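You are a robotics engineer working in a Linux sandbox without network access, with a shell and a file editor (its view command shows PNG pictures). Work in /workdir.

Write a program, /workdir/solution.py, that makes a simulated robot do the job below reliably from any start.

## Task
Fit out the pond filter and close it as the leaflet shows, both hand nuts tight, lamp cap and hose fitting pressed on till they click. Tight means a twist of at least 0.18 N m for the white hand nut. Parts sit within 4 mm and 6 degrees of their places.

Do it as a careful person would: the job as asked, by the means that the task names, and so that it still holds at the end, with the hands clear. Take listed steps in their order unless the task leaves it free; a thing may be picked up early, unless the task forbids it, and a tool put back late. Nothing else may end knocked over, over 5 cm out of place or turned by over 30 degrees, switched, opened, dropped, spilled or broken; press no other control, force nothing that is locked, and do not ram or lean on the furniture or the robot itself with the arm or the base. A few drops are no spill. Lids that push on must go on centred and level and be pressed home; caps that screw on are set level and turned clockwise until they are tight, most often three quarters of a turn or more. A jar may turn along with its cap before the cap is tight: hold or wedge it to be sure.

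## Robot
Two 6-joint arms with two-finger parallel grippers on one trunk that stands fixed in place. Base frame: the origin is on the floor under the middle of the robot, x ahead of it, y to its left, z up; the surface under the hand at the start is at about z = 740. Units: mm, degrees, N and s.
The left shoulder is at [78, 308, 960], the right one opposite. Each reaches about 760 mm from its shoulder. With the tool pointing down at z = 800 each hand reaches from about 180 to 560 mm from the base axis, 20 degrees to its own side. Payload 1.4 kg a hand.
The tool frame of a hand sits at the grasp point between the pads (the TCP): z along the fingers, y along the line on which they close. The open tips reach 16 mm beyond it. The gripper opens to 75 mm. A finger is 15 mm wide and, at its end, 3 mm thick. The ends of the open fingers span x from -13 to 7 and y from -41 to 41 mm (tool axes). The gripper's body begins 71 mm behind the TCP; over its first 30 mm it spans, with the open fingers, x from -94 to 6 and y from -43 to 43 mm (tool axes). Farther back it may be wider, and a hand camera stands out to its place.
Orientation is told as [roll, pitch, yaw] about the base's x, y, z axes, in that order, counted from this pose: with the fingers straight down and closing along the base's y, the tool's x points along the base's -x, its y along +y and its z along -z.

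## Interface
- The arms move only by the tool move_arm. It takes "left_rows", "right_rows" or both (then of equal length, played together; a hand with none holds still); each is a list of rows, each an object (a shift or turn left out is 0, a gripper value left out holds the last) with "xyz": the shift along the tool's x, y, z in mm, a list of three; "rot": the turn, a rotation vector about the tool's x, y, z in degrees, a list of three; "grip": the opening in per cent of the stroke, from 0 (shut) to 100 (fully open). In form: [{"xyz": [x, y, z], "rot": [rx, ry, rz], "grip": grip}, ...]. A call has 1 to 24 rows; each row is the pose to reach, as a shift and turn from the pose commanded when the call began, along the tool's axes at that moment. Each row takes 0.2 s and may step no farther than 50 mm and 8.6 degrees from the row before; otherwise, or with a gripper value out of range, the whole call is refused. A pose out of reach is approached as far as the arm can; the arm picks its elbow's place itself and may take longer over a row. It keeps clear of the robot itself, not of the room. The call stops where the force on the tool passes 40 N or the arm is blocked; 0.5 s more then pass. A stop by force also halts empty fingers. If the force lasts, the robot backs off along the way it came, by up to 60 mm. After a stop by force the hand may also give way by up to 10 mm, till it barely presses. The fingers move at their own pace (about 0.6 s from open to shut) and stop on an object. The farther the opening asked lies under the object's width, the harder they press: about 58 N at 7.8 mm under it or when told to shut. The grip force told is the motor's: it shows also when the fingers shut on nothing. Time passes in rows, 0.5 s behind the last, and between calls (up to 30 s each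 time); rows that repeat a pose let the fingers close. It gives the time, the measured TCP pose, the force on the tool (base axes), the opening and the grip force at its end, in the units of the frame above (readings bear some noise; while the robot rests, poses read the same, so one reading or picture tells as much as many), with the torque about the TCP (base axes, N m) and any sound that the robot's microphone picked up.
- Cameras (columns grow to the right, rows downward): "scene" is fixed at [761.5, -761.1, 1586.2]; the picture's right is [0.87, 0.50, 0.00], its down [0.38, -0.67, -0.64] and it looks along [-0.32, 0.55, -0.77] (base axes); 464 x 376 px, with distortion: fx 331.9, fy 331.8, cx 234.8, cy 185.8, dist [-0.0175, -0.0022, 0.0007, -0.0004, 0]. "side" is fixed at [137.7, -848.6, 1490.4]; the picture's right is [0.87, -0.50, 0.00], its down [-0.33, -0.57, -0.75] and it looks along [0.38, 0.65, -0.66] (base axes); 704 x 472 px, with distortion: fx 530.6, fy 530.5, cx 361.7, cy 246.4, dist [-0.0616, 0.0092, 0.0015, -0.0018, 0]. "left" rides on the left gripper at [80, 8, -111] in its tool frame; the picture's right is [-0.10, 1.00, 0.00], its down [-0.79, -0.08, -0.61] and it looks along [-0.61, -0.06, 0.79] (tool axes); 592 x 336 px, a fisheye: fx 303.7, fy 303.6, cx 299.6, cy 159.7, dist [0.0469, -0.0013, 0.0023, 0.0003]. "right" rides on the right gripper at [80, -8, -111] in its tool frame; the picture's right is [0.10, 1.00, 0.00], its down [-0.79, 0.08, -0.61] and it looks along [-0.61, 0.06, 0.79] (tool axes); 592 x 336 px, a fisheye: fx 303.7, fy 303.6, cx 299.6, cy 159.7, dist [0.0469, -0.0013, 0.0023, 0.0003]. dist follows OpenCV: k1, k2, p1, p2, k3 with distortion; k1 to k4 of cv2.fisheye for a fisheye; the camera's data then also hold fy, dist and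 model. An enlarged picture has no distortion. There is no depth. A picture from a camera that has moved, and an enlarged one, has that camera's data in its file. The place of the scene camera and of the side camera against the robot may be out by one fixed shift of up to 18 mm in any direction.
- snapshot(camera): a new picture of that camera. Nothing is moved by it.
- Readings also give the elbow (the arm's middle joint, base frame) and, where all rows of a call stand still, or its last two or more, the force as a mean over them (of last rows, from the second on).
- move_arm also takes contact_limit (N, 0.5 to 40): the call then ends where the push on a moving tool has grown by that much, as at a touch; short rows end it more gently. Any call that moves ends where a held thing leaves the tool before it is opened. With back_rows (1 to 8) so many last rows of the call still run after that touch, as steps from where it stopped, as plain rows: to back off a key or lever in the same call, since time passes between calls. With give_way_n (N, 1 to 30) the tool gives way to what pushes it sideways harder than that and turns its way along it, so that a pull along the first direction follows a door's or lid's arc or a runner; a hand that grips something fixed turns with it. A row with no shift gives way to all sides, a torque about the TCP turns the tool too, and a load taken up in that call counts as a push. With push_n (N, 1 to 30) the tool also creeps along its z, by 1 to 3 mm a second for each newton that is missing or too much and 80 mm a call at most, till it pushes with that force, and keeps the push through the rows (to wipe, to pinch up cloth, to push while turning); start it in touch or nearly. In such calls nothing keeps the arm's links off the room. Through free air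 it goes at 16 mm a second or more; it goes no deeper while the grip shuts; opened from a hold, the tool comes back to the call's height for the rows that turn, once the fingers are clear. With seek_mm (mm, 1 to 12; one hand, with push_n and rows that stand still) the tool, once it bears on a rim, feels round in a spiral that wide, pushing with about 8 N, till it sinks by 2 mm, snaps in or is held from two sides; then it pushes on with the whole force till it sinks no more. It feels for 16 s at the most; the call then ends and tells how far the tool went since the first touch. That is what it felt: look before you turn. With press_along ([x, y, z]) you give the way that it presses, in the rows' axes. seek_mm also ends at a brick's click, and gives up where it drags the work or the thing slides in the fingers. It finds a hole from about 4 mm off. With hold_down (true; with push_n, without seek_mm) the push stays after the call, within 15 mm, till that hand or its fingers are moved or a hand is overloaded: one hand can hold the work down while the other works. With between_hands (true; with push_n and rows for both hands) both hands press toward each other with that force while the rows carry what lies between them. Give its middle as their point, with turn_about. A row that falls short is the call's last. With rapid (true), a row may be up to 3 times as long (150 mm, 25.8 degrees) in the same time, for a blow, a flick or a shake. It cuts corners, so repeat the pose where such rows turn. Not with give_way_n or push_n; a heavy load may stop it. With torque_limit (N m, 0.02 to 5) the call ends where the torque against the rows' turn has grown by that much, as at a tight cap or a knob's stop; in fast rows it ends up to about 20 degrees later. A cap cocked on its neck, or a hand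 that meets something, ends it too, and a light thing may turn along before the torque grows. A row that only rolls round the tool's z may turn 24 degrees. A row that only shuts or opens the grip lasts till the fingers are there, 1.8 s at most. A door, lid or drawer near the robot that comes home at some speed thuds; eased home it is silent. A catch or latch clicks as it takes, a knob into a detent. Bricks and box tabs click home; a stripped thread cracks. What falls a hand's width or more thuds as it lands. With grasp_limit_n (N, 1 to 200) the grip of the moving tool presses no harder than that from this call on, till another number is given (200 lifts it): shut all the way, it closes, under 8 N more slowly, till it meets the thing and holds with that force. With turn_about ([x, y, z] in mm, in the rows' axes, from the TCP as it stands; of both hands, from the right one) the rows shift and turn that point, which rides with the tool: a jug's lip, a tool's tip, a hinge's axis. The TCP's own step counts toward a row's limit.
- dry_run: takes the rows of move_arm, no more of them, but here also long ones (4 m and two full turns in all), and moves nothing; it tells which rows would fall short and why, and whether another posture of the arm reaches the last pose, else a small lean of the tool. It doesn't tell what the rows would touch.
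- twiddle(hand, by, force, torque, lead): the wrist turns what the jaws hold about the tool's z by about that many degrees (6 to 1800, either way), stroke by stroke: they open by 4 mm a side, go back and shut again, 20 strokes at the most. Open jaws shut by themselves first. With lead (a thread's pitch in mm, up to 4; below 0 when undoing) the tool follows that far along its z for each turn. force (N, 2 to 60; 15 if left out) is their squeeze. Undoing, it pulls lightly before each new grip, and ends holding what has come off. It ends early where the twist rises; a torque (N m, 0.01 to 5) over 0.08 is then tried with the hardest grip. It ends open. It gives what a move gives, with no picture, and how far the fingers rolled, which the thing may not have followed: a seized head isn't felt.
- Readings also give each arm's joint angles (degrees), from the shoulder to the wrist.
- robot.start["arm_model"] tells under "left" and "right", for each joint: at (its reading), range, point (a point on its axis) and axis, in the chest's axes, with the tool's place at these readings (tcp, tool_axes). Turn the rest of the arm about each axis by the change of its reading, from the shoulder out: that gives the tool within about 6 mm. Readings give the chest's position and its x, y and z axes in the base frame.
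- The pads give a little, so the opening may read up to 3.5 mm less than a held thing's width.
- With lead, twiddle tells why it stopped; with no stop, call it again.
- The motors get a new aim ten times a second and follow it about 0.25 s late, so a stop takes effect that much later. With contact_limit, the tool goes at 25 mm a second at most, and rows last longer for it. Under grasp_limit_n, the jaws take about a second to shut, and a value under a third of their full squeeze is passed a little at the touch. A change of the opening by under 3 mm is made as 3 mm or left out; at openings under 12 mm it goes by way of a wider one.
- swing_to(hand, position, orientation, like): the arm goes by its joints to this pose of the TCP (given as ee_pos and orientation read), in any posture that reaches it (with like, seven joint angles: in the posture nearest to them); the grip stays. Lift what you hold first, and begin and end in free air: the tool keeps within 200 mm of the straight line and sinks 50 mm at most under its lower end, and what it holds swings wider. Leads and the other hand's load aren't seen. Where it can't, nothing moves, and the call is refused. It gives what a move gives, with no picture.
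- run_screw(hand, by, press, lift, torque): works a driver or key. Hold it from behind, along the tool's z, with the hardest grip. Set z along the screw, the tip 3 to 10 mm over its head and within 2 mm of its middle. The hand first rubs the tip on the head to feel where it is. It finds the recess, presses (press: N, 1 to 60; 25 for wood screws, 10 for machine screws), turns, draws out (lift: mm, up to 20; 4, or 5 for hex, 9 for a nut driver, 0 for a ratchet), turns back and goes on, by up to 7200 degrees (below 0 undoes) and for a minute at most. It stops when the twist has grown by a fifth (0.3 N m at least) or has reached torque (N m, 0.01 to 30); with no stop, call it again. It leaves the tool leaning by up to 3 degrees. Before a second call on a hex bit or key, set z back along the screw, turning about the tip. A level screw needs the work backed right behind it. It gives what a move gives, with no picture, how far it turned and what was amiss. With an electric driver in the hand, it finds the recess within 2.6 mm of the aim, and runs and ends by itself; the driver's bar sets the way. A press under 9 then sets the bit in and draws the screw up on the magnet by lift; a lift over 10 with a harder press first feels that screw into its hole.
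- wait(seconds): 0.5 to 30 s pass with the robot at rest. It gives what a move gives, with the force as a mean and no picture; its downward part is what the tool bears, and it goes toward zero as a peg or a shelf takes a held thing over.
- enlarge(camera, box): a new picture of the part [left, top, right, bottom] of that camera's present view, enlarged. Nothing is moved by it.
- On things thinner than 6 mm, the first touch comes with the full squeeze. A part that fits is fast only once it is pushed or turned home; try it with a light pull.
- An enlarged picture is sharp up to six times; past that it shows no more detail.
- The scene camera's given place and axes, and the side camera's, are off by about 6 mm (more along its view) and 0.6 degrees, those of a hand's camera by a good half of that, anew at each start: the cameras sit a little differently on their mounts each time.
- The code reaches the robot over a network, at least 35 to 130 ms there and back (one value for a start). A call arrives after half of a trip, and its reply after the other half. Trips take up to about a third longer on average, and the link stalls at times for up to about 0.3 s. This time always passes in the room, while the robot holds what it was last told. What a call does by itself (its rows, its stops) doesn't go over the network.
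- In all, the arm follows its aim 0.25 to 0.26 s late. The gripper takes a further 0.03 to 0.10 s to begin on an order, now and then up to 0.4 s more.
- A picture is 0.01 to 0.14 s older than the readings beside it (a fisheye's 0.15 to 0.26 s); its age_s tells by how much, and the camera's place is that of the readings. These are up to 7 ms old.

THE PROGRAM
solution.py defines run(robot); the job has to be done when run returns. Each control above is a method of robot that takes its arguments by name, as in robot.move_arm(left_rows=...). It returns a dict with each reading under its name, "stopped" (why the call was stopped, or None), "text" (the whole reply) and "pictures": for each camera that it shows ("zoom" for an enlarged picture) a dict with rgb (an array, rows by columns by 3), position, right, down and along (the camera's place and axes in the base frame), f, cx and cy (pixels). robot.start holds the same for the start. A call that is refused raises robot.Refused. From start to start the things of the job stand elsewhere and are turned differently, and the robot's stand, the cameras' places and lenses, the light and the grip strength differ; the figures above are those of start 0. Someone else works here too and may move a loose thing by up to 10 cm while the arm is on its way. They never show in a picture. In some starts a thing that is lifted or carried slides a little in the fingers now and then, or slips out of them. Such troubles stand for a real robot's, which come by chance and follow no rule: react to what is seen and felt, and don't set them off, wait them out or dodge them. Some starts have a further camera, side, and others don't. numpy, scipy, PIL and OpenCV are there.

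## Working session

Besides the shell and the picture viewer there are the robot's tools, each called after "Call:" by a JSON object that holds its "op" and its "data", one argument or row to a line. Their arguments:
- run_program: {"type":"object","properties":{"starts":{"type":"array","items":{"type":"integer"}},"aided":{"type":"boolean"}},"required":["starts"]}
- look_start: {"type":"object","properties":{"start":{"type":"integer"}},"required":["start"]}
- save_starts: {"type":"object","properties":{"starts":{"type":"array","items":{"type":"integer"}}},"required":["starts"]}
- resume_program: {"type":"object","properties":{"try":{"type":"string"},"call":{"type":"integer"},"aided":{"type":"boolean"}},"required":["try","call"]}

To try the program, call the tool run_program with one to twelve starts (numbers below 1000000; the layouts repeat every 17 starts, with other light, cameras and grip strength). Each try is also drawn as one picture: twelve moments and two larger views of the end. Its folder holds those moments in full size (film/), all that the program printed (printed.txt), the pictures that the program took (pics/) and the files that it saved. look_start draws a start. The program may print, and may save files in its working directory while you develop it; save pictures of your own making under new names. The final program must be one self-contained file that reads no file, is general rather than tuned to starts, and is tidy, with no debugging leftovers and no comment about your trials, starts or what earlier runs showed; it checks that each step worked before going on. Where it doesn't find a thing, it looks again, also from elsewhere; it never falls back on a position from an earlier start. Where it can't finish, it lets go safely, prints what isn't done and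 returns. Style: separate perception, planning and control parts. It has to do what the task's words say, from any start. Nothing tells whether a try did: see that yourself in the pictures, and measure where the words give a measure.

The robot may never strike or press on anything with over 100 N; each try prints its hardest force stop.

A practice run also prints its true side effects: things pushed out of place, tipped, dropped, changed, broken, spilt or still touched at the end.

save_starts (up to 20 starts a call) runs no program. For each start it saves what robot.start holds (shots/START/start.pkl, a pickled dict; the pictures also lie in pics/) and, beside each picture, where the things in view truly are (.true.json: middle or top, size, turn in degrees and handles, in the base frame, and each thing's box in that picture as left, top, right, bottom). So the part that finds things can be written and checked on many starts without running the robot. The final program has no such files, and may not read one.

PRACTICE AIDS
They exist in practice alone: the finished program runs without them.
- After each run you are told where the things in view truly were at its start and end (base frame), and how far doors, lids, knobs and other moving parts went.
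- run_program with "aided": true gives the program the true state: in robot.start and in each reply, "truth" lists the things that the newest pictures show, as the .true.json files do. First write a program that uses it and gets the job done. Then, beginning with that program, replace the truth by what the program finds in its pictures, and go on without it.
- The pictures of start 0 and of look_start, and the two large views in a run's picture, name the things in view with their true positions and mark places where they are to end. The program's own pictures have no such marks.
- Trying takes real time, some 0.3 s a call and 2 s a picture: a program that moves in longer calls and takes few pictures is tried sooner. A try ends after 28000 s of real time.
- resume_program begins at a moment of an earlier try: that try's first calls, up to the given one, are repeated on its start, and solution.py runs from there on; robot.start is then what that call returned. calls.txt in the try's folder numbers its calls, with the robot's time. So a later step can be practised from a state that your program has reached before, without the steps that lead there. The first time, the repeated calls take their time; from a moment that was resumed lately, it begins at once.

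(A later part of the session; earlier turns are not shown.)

View /workdir/view/m.png

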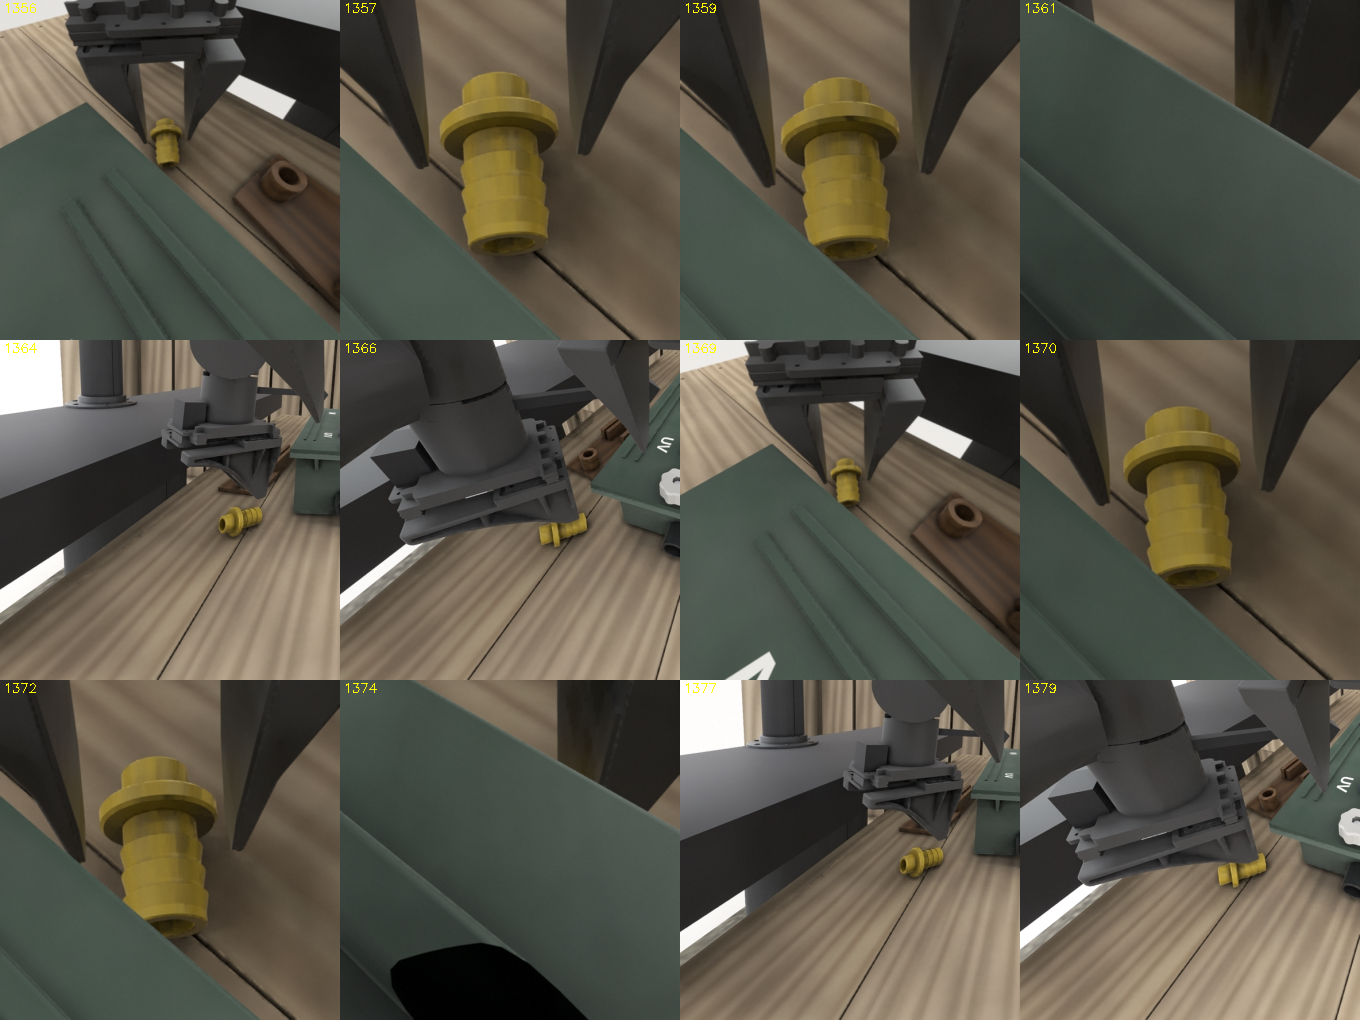

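```bash
cd /workdir; cat src/d_vision.py; cat tools/hooks.py; cat dev.json
```

```text
# ======================================================================================
# Perception: pictures and model fitting
# ======================================================================================

# Colour of a face that looks up, beside wood of the colour given; the least and the most of that
# brightness that the material shows; how far its hue strays.
MATERIALS = {
    "any": ((128, 128, 128), 1e-3, 1e3, 10.0),
    "wood": ((164, 145, 123), 0.45, 1.35, 0.025),
    "tank": ((128, 148, 138), 0.17, 1.25, 0.03),
    "lid": ((78, 92, 83), 0.4, 1.45, 0.03),
    "label": ((228, 226, 220), 0.45, 1.35, 0.035),
    "steel": ((240, 242, 246), 0.33, 1.3, 0.04),
    "grey": ((160, 163, 162), 0.4, 1.3, 0.04),
    "pipe": ((162, 166, 168), 0.3, 1.15, 0.03),
    "white": ((246, 244, 241), 0.42, 1.3, 0.035),
    "glass": ((205, 208, 223), 0.5, 1.3, 0.035),
    "black": ((31, 32, 35), 0.03, 1.7, 0.1),
    "dark": ((83, 84, 86), 0.3, 1.35, 0.04),
    "hand": ((92, 91, 92), 0.2, 1.7, 0.04),
    "yellow": ((245, 208, 85), 0.22, 1.2, 0.06),
    "orange": ((224, 131, 70), 0.4, 1.3, 0.06),
    "purple": ((116, 88, 152), 0.35, 1.5, 0.06),
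    "red": ((174, 66, 60), 0.25, 1.3, 0.08),
    "green": ((72, 130, 81), 0.22, 1.35, 0.07),
    "blue": ((57, 90, 157), 0.3, 1.35, 0.07),
    "red tab": ((202, 104, 97), 0.4, 1.3, 0.08),
    "green tab": ((109, 165, 116), 0.4, 1.3, 0.06),
    "blue tab": ((93, 125, 187), 0.4, 1.3, 0.06),
    "rack": ((100, 80, 66), 0.3, 1.4, 0.055),
}
MATERIAL_INDEX = {name: index for index, name in enumerate(MATERIALS)}
COLOURS, DIMMEST, BRIGHTEST, HUE_SPREAD = (np.array(column, np.float32) for column in zip(*MATERIALS.values()))
ANY = MATERIAL_INDEX["any"]


def likeness(colours, materials, light=1.0):
    """How well colours fit materials, from 0 to 1, whatever the shade. With less light, they may be dimmer."""
    wanted = COLOURS[materials]
    level = (colours * wanted).sum(-1) / (wanted * wanted).sum(-1)
    stray = ((colours - level[..., None] * wanted) ** 2).sum(-1)
    stray /= 16 + HUE_SPREAD[materials] ** 2 * (colours * colours).sum(-1)
    level = np.maximum(level, 1e-3)
    beyond = np.log(np.maximum(1, np.maximum(light * DIMMEST[materials] / level, level / BRIGHTEST[materials])))
    return 1 / (1 + stray / 3 + (beyond / 0.25) ** 2) ** 2


def shaded(materials, normals):
    return COLOURS[materials] * (0.62 + 0.38 * np.clip(normals[:, 2:], -0.5, 1))


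def cast(bodies, origin, directions):
    """Depth, material, normal and body number of what each ray meets first."""
    count = len(directions)
    depth, material = np.full(count, np.inf), np.full(count, ANY)
    normal, owner = np.zeros((count, 3)), np.full(count, -1)
    for number, (shape, frame) in enumerate(bodies):
        eye, rays = apply(inverse(frame), origin), directions @ frame[:3, :3]
        middle = shape.centre - eye
        near = np.flatnonzero(middle @ middle - (rays @ middle) ** 2 < (shape.radius + 1) ** 2)
        rays = rays[near]
        for solid in shape.seen if len(near) else ():
            middle = solid.centre - eye
            some = np.flatnonzero(middle @ middle - (rays @ middle) ** 2 < solid.radius ** 2)
            if not len(some):
                continue
            slope = rays[some] @ solid.normals.T + 1e-12
            reach = (solid.offsets - solid.normals @ eye) / slope
            entries = np.where(slope < 0, reach, -np.inf)
            entry, which = entries.max(1), near[some]
            hit = (entry > 0) & (entry < np.where(slope > 0, reach, np.inf).min(1)) & (entry < depth[which])
            which = which[hit]
            depth[which], material[which], owner[which] = entry[hit], MATERIAL_INDEX[solid.material], number
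            normal[which] = solid.normals[entries[hit].argmax(1)] @ frame[:3, :3].T
    return depth, material, normal, owner


class Picture:
    """A picture without distortion. Its frame is the best guess of where the camera truly was."""

    def __init__(self, data):
        self.raw = data["rgb"]
        self.rgb = self.raw.astype(np.float32)
        self.size = np.array(self.raw.shape[1::-1])
        self.focal, self.middle = data["f"], np.array([data["cx"], data["cy"]])
        left, _, right = np.linalg.svd(np.column_stack([data["right"], data["down"], data["along"]]))
        self.told = pose(data["position"], left @ right)
        self.camera = Unknown(self.told, None)

    @property
    def frame(self):
        return self.camera.value

    def pixels(self, local):
        return local[..., :2] / np.maximum(local[..., 2:], 1.0) * self.focal + self.middle

    def rays(self, pixels):
        return unit(np.c_[(pixels - self.middle) / self.focal, np.ones(len(pixels))]) @ self.frame[:3, :3].T

    def shows(self, pixels, margin=2):
        return ((pixels >= margin) & (pixels <= self.size - 1 - margin)).all(-1)

    def cast(self, bodies, pixels):
        return cast(bodies, self.frame[:3, 3], self.rays(pixels))

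    def sample(self, image, pixels):
        """The image's values at a two-dimensional array of pixels."""
        return cv2.remap(image, pixels.astype(np.float32), None, cv2.INTER_LINEAR, borderMode=cv2.BORDER_REPLICATE)

    def grid(self, count):
        shares = (np.arange(count) + 0.5) / count
        return np.stack(np.meshgrid(shares, shares), -1).reshape(-1, 2) * self.size

    def balance(self, bodies):
        """Takes out exposure and colour cast by comparing the picture with what it should show."""
        pixels = self.grid(28)
        _, material, normal, _ = self.cast(bodies, pixels)
        seen = self.sample(cv2.blur(self.raw, (5, 5)), pixels[None])[0].astype(float)
        usable = np.isin(material, [MATERIAL_INDEX[name] for name in ("wood", "tank", "lid")])
        usable &= (normal[:, 2] > 0.7) & (seen.max(1) < 250) & (seen.min(1) > 8)
        if usable.sum() < 12:
            return
        ratios = np.log(COLOURS[material[usable]] / seen[usable])
        casts = ratios - ratios.mean(1, keepdims=True)
        support = (np.linalg.norm(casts[:, None] - casts, axis=2) < 0.05).sum(1)
        support = support * np.exp(-(casts ** 2).sum(1) / 0.06)
        agreeing = np.linalg.norm(casts - casts[support.argmax()], axis=1) < 0.07
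        gain = np.median(casts[agreeing], axis=0) + np.percentile(ratios[agreeing].mean(1), 35)
        self.rgb = self.raw * np.exp(gain).astype(np.float32)
        self.rgb *= 300 / np.maximum(self.rgb.max(2, keepdims=True), 300)


def fisheye_box(lens, camera, points, most=340):
    """The part of a hand camera's view that shows the points, or as many of them as a box so wide can."""
    local = apply(inverse(camera), points)
    off_axis = np.arctan2(np.hypot(local[:, 0], local[:, 1]), local[:, 2])
    bent = off_axis * (1 + sum(k * off_axis ** (2 * power + 2) for power, k in enumerate(lens["dist"])))
    size = np.array(lens["rgb"].shape[1::-1])
    pixels = np.clip(unit(local[:, :2]) * bent[:, None] * lens["f"] + (lens["cx"], lens["cy"]), 0, size)
    half = np.clip(np.ptp(pixels, axis=0) / 2 + 10, 45, most / 2)
    middle = np.clip((pixels.min(0) + pixels.max(0)) / 2, np.minimum(half, size / 2), np.maximum(size - half, size / 2))
    return np.clip(np.r_[middle - half, middle + half], 0, np.r_[size, size]).astype(int).tolist()


class Outline:
    """The edges of one body that a picture should show, with what lies to either side of them."""

    def __init__(self, picture, shape, frame, others, spacing=5.0, most=500):
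        self.picture = picture
        view = inverse(picture.frame) @ frame
        edges = shape.edges(inverse(view)[:3, 3])
        local = apply(view, edges[:, :3])
        pixels = picture.pixels(local)
        way = picture.pixels(local + 0.1 * edges[:, 3:] @ view[:3, :3].T) - pixels
        keep = np.flatnonzero(picture.shows(pixels, 4) & (local[:, 2] > 30))
        run = np.cumsum(np.minimum(10 * np.linalg.norm(way[keep], axis=1), 4 * spacing))
        spacing = max(spacing, run[-1] / (4 * most)) if len(run) else spacing
        keep = keep[np.flatnonzero(np.diff(run // spacing, prepend=-1))]
        pixels, across = pixels[keep], unit(way[keep]) @ [[0, 1], [-1, 0]]
        distance = np.linalg.norm(local[keep], axis=1)
        aside = across * np.maximum(1.5, 0.5 * picture.focal / distance)[:, None]
        hits = picture.cast([(shape, frame)] + others, np.vstack([pixels - aside, pixels + aside, pixels]))
        depth, material, normal, owner = (part.reshape(3, len(keep), *part.shape[1:]) for part in hits)
        crease = (normal[0] * normal[1]).sum(1) < 0.7
        visible = (depth[2] > distance - 1.2) & (owner[:2] == 0).any(0)
        visible &= ~((owner[:2] != 0) & (depth[:2] < distance - 3)).any(0)
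        visible &= (material[0] != material[1]) | (crease & (material[0] != ANY))
        self.points, self.across = edges[keep[visible], :3], across[visible]
        self.materials = material[:2, visible]
        shades = [shaded(material[side, visible], normal[side, visible]).sum(1) for side in (0, 1)]
        self.brightening = np.log(shades[1] / shades[0]) * (self.materials != ANY).all(0)
        self.view = view

    def pixels(self, view):
        return self.picture.pixels(apply(view, self.points))

    def motion(self, view):
        """How a step of the body moves the points in the picture: points by 2 by 6."""
        local = apply(view, self.points)
        slopes = np.zeros((len(local), 2, 3))
        slopes[:, 0, 0] = slopes[:, 1, 1] = 1
        slopes[:, :, 2] = -local[:, :2] / local[:, 2:]
        slopes = (slopes * (self.picture.focal / local[:, 2, None, None])) @ view[:3, :3]
        return np.concatenate([slopes, np.cross(self.points[:, None], slopes)], axis=2)

    def candidates(self, reach):
        """Along each point's normal: the offsets of the likeliest edges, and their weights."""
        picture = self.picture
        offsets = np.arange(-reach - 3, reach + 3.1, 0.5)
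        line = self.pixels(self.view)[:, None] + offsets[:, None] * self.across[:, None]
        along = self.across[:, None, ::-1] * [1, -1]
        profile = np.mean([picture.sample(picture.rgb, line + k * along) for k in (-1.5, -0.5, 0.5, 1.5)], axis=0)
        profile = cv2.GaussianBlur(profile, (5, 1), 1.0)
        slope = np.linalg.norm(profile[:, 2:] - profile[:, :-2], axis=2)
        before, here, after = slope[:, 4:-6], slope[:, 5:-5], slope[:, 6:-4]
        sides = profile[:, 1:-11], profile[:, 11:-1]
        levels = [side.sum(2) + 25 for side in sides]
        strength = (here / (0.012 * (levels[0] + levels[1]) / 2 + 0.8)) ** 2
        weight = strength / (strength + 1.5) * ((here > before) & (here >= after))
        for side, material in zip(sides, self.materials):
            weight *= 0.08 + 0.92 * likeness(side, material[:, None], light=0.6) ** 0.5
        crossed = [likeness(side, material[:, None]) for side, material in zip(sides[::-1], self.materials)]
        distinct = (self.materials[0] != self.materials[1])[:, None]
        for fit, material in zip(crossed, self.materials):
            weight *= 1 - 0.4 * fit * distinct * (material != ANY)[:, None]
        wrong = (np.abs(self.brightening) > 0.3)[:, None] & (self.brightening[:, None] * (levels[1] - levels[0]) < 0)
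        weight *= np.where(wrong, np.where(distinct, 0.5, 0.1), 1)
        place = offsets[6:-6] + 0.25 * np.clip((before - after) / (before + after - 2 * here - 1e-6), -1, 1)
        best = np.argsort(-weight, axis=1)[:, :6]
        return np.take_along_axis(place, best, 1), np.take_along_axis(weight, best, 1)

    def region_search(self, covariance, rng):
        """The step within the covariance at which the colours to both sides of the edges fit best."""
        picture = self.picture
        useful = np.flatnonzero(self.materials[0] != self.materials[1])
        if len(useful) < 8:
            return np.zeros(6)
        useful = useful[np.linspace(0, len(useful) - 1, min(120, len(useful))).astype(int)]
        start, motion = self.pixels(self.view)[useful], self.motion(self.view)[useful]
        materials, across = self.materials[:, useful], self.across[useful]
        maps = {index: likeness(picture.rgb[::2, ::2], index) * (index != ANY) for index in np.unique(materials)}
        size = np.linalg.svd(start - start.mean(0), compute_uv=False)[1] / len(start) ** 0.5
        information = np.linalg.inv(covariance + 1e-10 * np.eye(6))
        steps = rng.multivariate_normal(np.zeros(6), 1.5 * covariance, 1500)
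        for stage, share in enumerate((0.35, 0.25, 0.15, 0.1, 0.05)):
            gap = float(np.clip(share * size, 2, 12))
            pixels = start + np.einsum("pij,sj->spi", motion, steps)
            score = -0.002 * np.einsum("si,ij,sj->s", steps, information, steps)
            for index, image in maps.items():
                image = cv2.GaussianBlur(image.astype(np.float32), (0, 0), gap / 4)
                for side, sign in ((0, -1), (1, 1)):
                    own = materials[side] == index
                    if own.any() and index != ANY:
                        inner, outer = (picture.sample(image, (pixels[:, own] + s * gap * across[own]) / 2)
                                        for s in (sign, -sign))
                        score += (inner - outer).sum(1) / len(useful)
            elite = steps[np.argsort(-score)[:30]]
            noise = rng.multivariate_normal(np.zeros(6), covariance * (0.3 * 0.55 ** stage) ** 2, 570)
            steps = np.vstack([elite, elite[rng.integers(0, 30, 570)] + noise])
        return elite[:5].mean(0)


class Fit:
    """A body's pose as one picture shows it: the frame, its information and the edges' support."""

    def __init__(self, picture, shape, frame, covariance, others):
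        self.frame, self.information, self.gradient = frame, np.zeros((6, 6)), np.zeros(6)
        self.support, self.count = 0.0, 0
        rng = np.random.default_rng(0)
        prior = np.linalg.inv(covariance + 1e-10 * np.eye(6))
        for stage in range(4):
            outline = Outline(picture, shape, self.frame, others)
            if len(outline.points) < 10:
                self.support = 0.0
                return
            slopes = np.einsum("pi,pij->pj", outline.across, outline.motion(outline.view))
            if stage == 0:
                doubt = np.sqrt(np.mean(np.einsum("pi,ij,pj->p", slopes, covariance, slopes)))
                if doubt > 3.5:
                    self.frame = nudged(frame, outline.region_search(covariance, rng))
                continue
            reach = int(np.clip(3 * doubt + 2, 4, 14)) if stage == 1 else 4
            offsets, weights = outline.candidates(reach)
            gone = step_between(frame, self.frame)
            step = self.settle(slopes, offsets, weights, prior, gone, reach if stage == 1 else 0, rng)
            self.frame = nudged(self.frame, step)
        self.count = len(slopes)
        note("fit", self, outline)

    def settle(self, slopes, offsets, weights, prior, gone, reach, rng):
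        """The step that brings the most edge points onto candidates, from several beginnings."""
        worth = min(1.0, 60 / len(slopes))
        steps = np.zeros((1, 6))
        if reach:
            room = np.linalg.inv(prior + slopes.T @ slopes / len(slopes) * (3 / reach) ** 2)
            steps = np.vstack([steps, rng.multivariate_normal(np.zeros(6), room, 11)])
        for width in ([reach / 3, reach / 4, 2, 1.5] if reach else []) + [1.2, 1.0, 0.8, 0.7, 0.6, 0.6]:
            misses = offsets - (steps @ slopes.T)[..., None]
            shares = weights * np.exp(-0.5 * (misses / width) ** 2)
            totals = shares.sum(2)
            trust = totals / (totals + 0.08) * worth / width ** 2
            pull = (shares * misses).sum(2) / (totals + 1e-9)
            information = np.einsum("sp,pi,pj->sij", trust, slopes, slopes, optimize=True)
            gradient = (trust * pull) @ slopes
            steps = steps + np.linalg.solve(information + prior, (gradient - (steps + gone) @ prior)[..., None])[..., 0]
        whole = steps + gone
        best = np.argmax(worth * np.log(totals + 0.08).sum(1) - 0.5 * np.einsum("si,ij,sj->s", whole, prior, whole))
        self.information, self.gradient = information[best], prior @ whole[best]
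        near = (weights * np.exp(-0.5 * (misses[best] / 1.2) ** 2)).max(1)
        self.support = float(np.minimum(near / 0.3, 1).mean())
        note("trust", self, trust[best] * width ** 2 / worth)
        return steps[best]



# ---- development only
import pickle, time, sys, os, json, traceback
np.set_printoptions(precision=1, suppress=True, linewidth=200)
DEV = dict(calls=0, time=0.0, out=None, job=None, pic=0)
class Recorder:
    def __init__(self, robot):
        self._robot = robot; self.start = robot.start; self.Refused = robot.Refused
        self.file = open('replies.pkl', 'wb'); pickle.dump(('start', {}, robot.start), self.file)
    def __getattr__(self, name):
        def call(**k):
            r = getattr(self._robot, name)(**k); DEV['calls'] += 1; DEV['time'] = r.get('time_s', DEV['time'])
            slim = dict(r); slim['pictures'] = {n: {a: b for a, b in p.items() if a != 'rgb'} for n, p in r['pictures'].items() if n == 'zoom'}
            pickle.dump((name, k, slim), self.file); self.file.flush()
            extra = [l for l in r['text'].split('\n') if name != 'enlarge' and not l.startswith(('left', 'right', 'time_s', 'chest'))]
            if r['stopped'] or extra: say('  reply', r['stopped'], extra)
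            return r
        return call
def say(*a):
    if DEV['out'] is None: DEV['out'] = open('log.txt', 'w')
    print('%4d %5.0f' % (DEV['calls'], DEV['time']), *[round(float(x), 2) if isinstance(x, (float, np.floating)) else x for x in a], file=DEV['out'], flush=True)
def dump(job):
    W = job.world; nm = lambda h: None if h is None else h.name
    return dict(cov=W.filter.covariance.copy(), values=[u.value.copy() for u in W.filter.unknowns], done=[n for n in job.seats if n not in job.to_do], calls=DEV['calls'],
        things={n: (nm(t.holder), t.placed) for n, t in W.things.items()}, start=DEV['start'],
        limbs={n: (l.angles, l.play, l.opening) for n, l in W.limbs.items()},
        arms={l.name: ((a.drag.values.copy(), a.drag.covariance.copy()), a.command, a.command_is_exact) for l, a in job.rig.arms.items()})
def restore(job, s):
    W = job.world; W.filter.covariance = s['cov']; job.to_do = [n for n in job.seats if n not in s['done']]; job.get_bearings = lambda: None
    for u, v in zip(W.filter.unknowns, s['values']): u.value = v
    for n, (h, p) in s['things'].items(): W.things[n].holder = W.limbs.get(h) or W.things.get(h); W.things[n].placed = p
    for n, l in W.limbs.items():
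        l.angles, l.play, l.opening = s['limbs'][n]; a = job.rig.arms[l]; (a.drag.values, a.drag.covariance), a.command, a.command_is_exact = s['arms'][n]
def encode(x):
    if isinstance(x, Limb): return ('@limb', x.name)
    if isinstance(x, Thing): return ('@thing', x.name)
    if isinstance(x, Shape): return None
    if isinstance(x, Map): return ('@map',)
    if isinstance(x, Picture): return ('@picture', x.number)
    if isinstance(x, dict): return {k: encode(v) for k, v in x.items() if k not in ('rgb', 'pictures', 'text')}
    if isinstance(x, (tuple, list)): return type(x)(encode(v) for v in x)
    return x
def recorded(cls, method):
    original = getattr(cls, method)
    def wrapper(*a, **k):
        if DEV.get('events') and not DEV.get('depth'):
            pickle.dump((DEV['calls'], method, encode(a), encode(k)), DEV['events']); DEV['events'].flush()
        DEV['depth'] = DEV.get('depth', 0) + 1
        try: result = original(*a, **k)
        finally: DEV['depth'] -= 1
        if method == 'picture':
            result.number = DEV['calls']; os.makedirs('ov', exist_ok=True); cv2.imwrite('ov/%04d.jpg' % result.number, np.clip(result.rgb[::-1, ::-1, ::-1], 0, 255).astype(np.uint8))
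        return result
    setattr(cls, method, wrapper)
for _m in ('picture', 'track', 'observe', 'observe_fingers', 'clamp', 'hand_over', 'put'): recorded(Map, _m)
for _m in ('read', 'move_to', 'shake'): recorded(Limb, _m)
def note(kind, *a):
    if kind == 'fit': a[0].outline = a[1]
    elif kind == 'trust': a[0].trust = a[1]
    elif kind == 'track':
        p, thing, f, f.merit, which = a
        if not hasattr(p, 'drawn'): p.drawn = np.clip(p.rgb[:, :, ::-1], 0, 255).astype(np.uint8).copy()
        if hasattr(f, 'outline'):
            for u, t in zip(f.outline.pixels(inverse(p.frame) @ f.frame), f.trust):
                cv2.circle(p.drawn, tuple(np.round(u * 8).astype(int)), 8, (0, 255, 0) if t > .5 else (0, 0, 255), -1, cv2.LINE_AA, 3)
        os.makedirs('ov', exist_ok=True); cv2.imwrite('ov/%04d.jpg' % p.number, p.drawn[::-1, ::-1], [cv2.IMWRITE_JPEG_QUALITY, 90])
        s = step_between(thing.frame, f.frame)
        say('   track', p.limb.name[0], thing.name, 'sup %.2f mer %.2f n %d' % (f.support, f.merit, f.count), 'WIDE' * which, s[:3], s[3:] / DEG)
    elif kind in ('inspect', 'left'):
        t = a[0]; e = t.thing.estimate()
        if t.station.holder: e = t.station.holder.estimate().inverse() @ e
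        fr = inverse(t.station.local) @ e.frame @ inverse(t.twin); s = step_between(np.eye(4), fr); sd = np.sqrt(np.diag(t.world.filter.doubt(e)))
        say('  ' + kind, t.thing.name, s[:3], s[3:] / DEG, 'sd', sd[:3], sd[3:] / DEG, 'grip', step_between(inverse(t.thing.unknown.value), t.grip) / np.r_[1, 1, 1, DEG, DEG, DEG] if kind == 'inspect' else '')
    elif kind == 'begin':
        job, name = a; say('== BEGIN', name, 'cpu %.0f' % time.process_time())
        pickle.dump(dump(job), open('state_%d.pkl' % DEV['calls'], 'wb'))
        if not DEV.get('events'): DEV['events'] = open('events.pkl', 'wb'); pickle.dump(dump(job), DEV['events'])
        if name == DEV.get('until'): raise SystemExit
    else: say(' ', kind, *a)
def run(robot):
    config = json.load(open('/workdir/dev.json')); DEV['until'] = config.get('until', {}).get(os.getcwd().split('start')[-1])
    state = pickle.load(open(config['state'][os.getcwd().split('start')[-1]], 'rb')) if 'arm_model' not in robot.start or robot.start['time_s'] > 0 else None
    first = robot.start; robot = Recorder(robot)
    if state: robot.start = state['start']; DEV['calls'] = state['calls']
    DEV['start'] = robot.start
    job = DEV['job'] = Job(robot)
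    if state:
        restore(job, state)
        for l in job.world.limbs.values(): l.readings = list(first[l.name + '_joint angles']) if l.name + '_joint angles' in first else l.readings
    try:
        if 'script' in config: globals().update(job=job, robot=robot); exec(open(config['script']).read(), globals())
        else: job.run()
    except SystemExit: pass
    except Exception: say(traceback.format_exc()); print(traceback.format_exc()[-300:])
    pickle.dump(dump(job), open('state_%d.pkl' % DEV['calls'], 'wb'))
    print('done', 17 - len(job.to_do), 'calls', DEV['calls'], 'cpu %.0f' % time.process_time())
{"until": {"107":"brush 2"}, "state": {"107": "/workdir/runs/041_start107/state_74.pkl"}}
```

```bash
cd /workdir; cat src/b_solids.py; cat src/c_robot.py; cat runs/045_start116/pics/1361_zoom.json; cat runs/045_start116/pics/1374_zoom.json
```

```text
# ======================================================================================
# Shapes
# ======================================================================================

EDGE_SPACING = 1.5


class Solid:
    """A convex piece of one material, with points along those edges that a camera may see."""

    frame = np.eye(4)

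    def __init__(self, corners, material, lines=(), sharp=True):
        self.corners = np.array(corners, float)
        self.material = material
        self.sharp = sharp
        hull = ConvexHull(self.corners)
        planes, self.volume = np.unique(hull.equations.round(6), axis=0), hull.volume
        self.normals, self.offsets = planes[:, :3], -planes[:, 3]
        self.centre = (self.corners.min(0) + self.corners.max(0)) / 2
        self.radius = np.linalg.norm(self.corners - self.centre, axis=1).max()
        self.lines = [self.along(*line) for line in lines]

    @staticmethod
    def along(start, end):
        count = max(2, int(np.linalg.norm(end - start) / EDGE_SPACING))
        shares = (np.arange(count)[:, None] + 0.5) / count
        return np.c_[start + shares * (end - start), np.tile((end - start) / count, (count, 1))]

    def moved(self, frame):
        other, turn = copy.copy(self), frame[:3, :3].T
        other.corners, other.centre = apply(frame, self.corners), apply(frame, self.centre)
        other.normals, other.frame = self.normals @ turn, frame @ self.frame
        other.offsets = self.offsets + other.normals @ frame[:3, 3]
        other.lines = [np.c_[apply(frame, line[:, :3]), line[:, 3:] @ turn] for line in self.lines]
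        return other

    def edges(self, eye):
        """Rows of a point and the way to the next point."""
        return self.lines

    def distance(self, points):
        return (points @ self.normals.T - self.offsets).max(-1)


class Box(Solid):
    def __init__(self, xs, ys, zs, material, frame=np.eye(4), sharp=True):
        self.low, self.high = np.sort(np.array([xs, ys, zs], float)).T
        self.frame = frame
        corners = np.array(list(itertools.product(xs, ys, zs)), float)
        pairs = [apply(frame, pair) for pair in itertools.combinations(corners, 2) if (pair[0] != pair[1]).sum() == 1]
        super().__init__(apply(frame, corners), material, pairs, sharp)

    def distance(self, points):
        points = apply(inverse(self.frame), points)
        beyond = np.maximum(self.low - points, points - self.high)
        return np.linalg.norm(np.maximum(beyond, 0), axis=-1) + np.minimum(beyond.max(-1), 0)


class Blunt(Box):
    """A box with softened edges, of which only the outline can be seen."""

    def edges(self, eye):
        facing = self.normals @ eye > self.offsets
        return [line for line in self.lines if facing[abs(self.normals @ line[0, :3] - self.offsets) < 1e-2].sum() == 1]


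class Round(Solid):
    """A cylinder or a cone's frustum about the z of its frame."""

    def __init__(self, radii, zs, material, frame=np.eye(4), sharp=True):
        self.radii, self.zs, self.frame = np.broadcast_to(radii, 2).astype(float), zs, frame
        super().__init__(np.vstack([self.circle(r, z, 24)[:, :3] for r, z in zip(self.radii, zs)]), material,
                         sharp=sharp)
        self.lines = [self.circle(r, z, max(16, int(2 * np.pi * r / EDGE_SPACING))) for r, z in zip(self.radii, zs)]

    def circle(self, radius, z, count):
        angles = np.arange(count) * 2 * np.pi / count
        out = np.c_[np.cos(angles), np.sin(angles), np.zeros(count)] * radius
        return np.c_[apply(self.frame, out + Z * z), np.cross(Z, out) @ self.frame[:3, :3].T * 2 * np.pi / count]

    def edges(self, eye):
        eye = apply(inverse(self.frame), eye)
        radius_at_eye = self.radii[0] + np.diff(self.radii)[0] * (eye[2] - self.zs[0]) / np.diff(self.zs)[0]
        cosine = radius_at_eye / max(np.hypot(*eye[:2]), 1e-6)
        outline = []
        for side in (-1, 1) if abs(cosine) < 1 else ():
            angle = np.arctan2(eye[1], eye[0]) + side * np.arccos(cosine)
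            ends = [(r * np.cos(angle), r * np.sin(angle), z) for r, z in zip(self.radii, self.zs)]
            outline.append(self.along(*apply(self.frame, ends)))
        return self.lines + outline

    def distance(self, points):
        local = apply(inverse(self.frame), points)
        out = np.hypot(local[..., 0], local[..., 1]) - self.radii.max()
        up = np.maximum(self.zs[0] - local[..., 2], local[..., 2] - self.zs[1])
        return np.hypot(np.maximum(out, 0), np.maximum(up, 0)) + np.minimum(np.maximum(out, up), 0)


class Shape:
    """Solids that move as one. Marks are seen, like print or the mouth of a hole, but not felt."""

    def __init__(self, solids, marks=()):
        self.solids, self.marks = list(solids), list(marks)
        self.seen = self.solids + self.marks
        self.corners = np.vstack([solid.corners for solid in self.solids])
        self.low, self.high = self.corners.min(0), self.corners.max(0)
        self.centre = (self.low + self.high) / 2
        self.radius = np.linalg.norm(self.corners - self.centre, axis=1).max()

    def edges(self, eye):
        return np.vstack([line for solid in self.seen if solid.sharp for line in solid.edges(eye)])

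    def distance(self, points):
        return np.min([solid.distance(points) for solid in self.solids], axis=0)

    def joined(self, other, frame):
        return Shape(self.solids + [solid.moved(frame) for solid in other.solids],
                     self.marks + [mark.moved(frame) for mark in other.marks])

    def cloud(self):
        """Points spread over its surface."""
        axes = [np.linspace(low, high, int((high - low) / 16) + 2) for low, high in zip(self.low, self.high)]
        points = np.stack(np.meshgrid(*axes), -1).reshape(-1, 3)
        corners = np.vstack([solid.corners[::3 if len(solid.corners) > 8 else 1] for solid in self.solids])
        return np.vstack([points[abs(self.distance(points)) < 2], corners])

    def weight_centre(self):
        return np.average([solid.centre for solid in self.solids], axis=0, weights=[s.volume for s in self.solids])

    def rests(self):
        """The poses, standing first, in which it can lie on a top when it is tipped about its y."""
        profile, centre = self.corners[:, ::2], self.weight_centre[::2]
        hull, result = ConvexHull(profile), [np.eye(4)]
        for ends, (x, z, offset) in sorted(zip(hull.simplices, hull.equations), key=lambda side: side[1][1]):
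            along = (profile[ends] - centre) @ [z, -x]
            if x > -1e-6 and z > -0.5 and min(along.max(), -along.min()) > max(2, -0.1 * (centre @ [x, z] + offset)):
                result.append(pose(-offset * Z, rotation(Y * np.arctan2(x, -z))))
        return result


def at(x, y=0.0):
    return pose((x, y, 0))


def both(half):
    return -half, half


def mouth(radius, z, frame=np.eye(4)):
    return Round(radius, (z - 0.05, z + 0.05), "any", frame)


# The finger's profile in the tool's axes: z, thickness, and x of its slanted edge.
FINGER = ((16, 2, -5), (13, 2.5, -8), (0, 4.5, -19), (-16, 8.2, -34), (-34, 16, -46), (-50, 22.7, -75), (-62, 24, -94))
FINGER_BACK = 7.0
STROKE, HARDEST_GRIP = 75.0, 200
HAND_WEIGHT_AT = (-40, 0, -130)
PAD_MIDDLE, FINGERTIP = np.array([-2.0, 0.0, 6.0]), np.array([0.0, 0.0, 16.0])


@functools.lru_cache(maxsize=64)
def hand_shape(opening):
    solids = [Box((-94, 9), both(42), (-95, -62), "hand", sharp=False),
              Round(29, (-200, -95), "hand", at(-44), sharp=False),
              Box((-15, 68), both(9), (-128, -118), "hand", sharp=False),
              Box((68, 102), both(22), (-138, -100), "hand", sharp=False)]
    for side in (-1, 1):
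        rings = []
        for z, thickness, front in FINGER:
            back, inner = min(FINGER_BACK, 21.6 - z), side * (opening / 2 + 0.1)
            rings.append(np.array([(back, inner, z), (back, inner + side * thickness, z),
                                   (front, inner + side * thickness, z), (front, inner + side * 1.2 * (z < 0), z)]))
        for lower, upper in zip(rings, rings[1:]):
            lines = [(lower[1], upper[1]), (lower[3], upper[3])] if upper[0, 2] > -60 else []
            tip = [(lower[0], lower[1]), (lower[0], lower[3])] if lower is rings[0] else []
            solids.append(Solid(np.vstack([lower, upper]), "hand", lines + tip))
        solids.append(Box((-94, 9), (side * opening / 2, side * (opening / 2 + 25)), (-74, -60), "hand", sharp=False))
    return Shape(solids)


@functools.lru_cache(maxsize=64)
def hand_balls(opening):
    """Rows of a centre and a radius, in the tool's axes, that together fill the hand."""
    balls = [(x, y, -80, 16) for x in (-80, -56, -32, -6) for y in (-28, 0, 28)]
    balls += [(-44, 0, z, 31) for z in (-108, -135)] + [(-80, 0, -102, 18)]
    balls += [(87, y, -120, 17) for y in both(7)] + [(x, 0, -122, 11) for x in (0, 20, 40, 60)]
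    levels, thicknesses, fronts = np.array(FINGER[::-1], float).T
    for z, count in ((14.5, 3), (9, 4), (2, 5), (-6, 5), (-16, 5), (-27, 4), (-40, 4), (-59, 5)):
        radius = np.interp(z, levels, thicknesses) / 2 + 0.3
        for x in np.linspace(np.interp(z, levels, fronts) + radius, FINGER_BACK - radius + 0.5, count):
            balls += [(x, y, z, radius) for y in both(opening / 2 + radius)]
    for x, out, z in ((-43, 13.5, -34), (-58, 17, -43), (-73, 20, -52), (-91, 22, -63), (5, 13.5, -34), (5, 22, -58),
                      (5, 22, -70)):
        balls += [(x, y, z, 3.5) for y in both(opening / 2 + out)]
    return np.array(balls, float)


def rod(start, end, radius, material):
    way = np.subtract(end, start)
    across = unit(np.cross(way, Y))
    frame = pose(start, np.column_stack([across, np.cross(unit(way), across), unit(way)]))
    return Round(radius, (0, np.linalg.norm(way)), material, frame, sharp=False)


# By the number of the joint that carries them: the arm's links as seen, and balls that fill them.
LINK_SHAPES = {1: Shape([rod((0, 0, -30), (0, 0, 300), 38, "any")]),
               2: Shape([rod((-20, 0, 55), (275, 0, 60), 36, "any")]),
               3: Shape([rod((-10, 0, 0), (60, 0, 0), 34, "hand"), rod((74, 0, -30), (74, 0, 98), 34, "hand")])}
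LINK_BALLS = {1: np.array([(0, 0, z, 48) for z in (140, 200, 264)], float),
              2: np.array([(x, 0, 60, 42) for x in (20, 65, 110, 155, 200, 245)], float),
              3: np.array([(74, 0, 0, 42), (74, 0, 68, 45)], float)}
TRUNK = Shape([Box((-100, 162), both(420), (793, 857), "hand", sharp=False),
               Round(45, (857, 1700), "hand", sharp=False)]
              + [Round(55, (857, 1000), "hand", at(60, y), sharp=False) for y in both(300)])
# The map may lie a little off the base frame, so the trunk may hide more than it should.
TRUNK_IN_VIEW = Shape(TRUNK.solids + [Box((162, 185), both(420), (793, 857), "any", sharp=False)])
{"position": [320.5, -78.3, 871.9], "right": [0.7692, -0.6363, 0.0584], "down": [-0.4728, -0.5053, 0.7219], "along": [-0.4298, -0.5829, -0.6896], "f": 992.5, "cx": 292.7, "cy": 298.3, "age_s": 0.224}{"position": [319.0, -79.5, 870.7], "right": [0.7659, -0.6406, 0.0545], "down": [-0.4741, -0.5056, 0.7209], "along": [-0.4342, -0.578, -0.6909], "f": 985.2, "cx": 287.4, "cy": 293.0, "age_s": 0.198}
```

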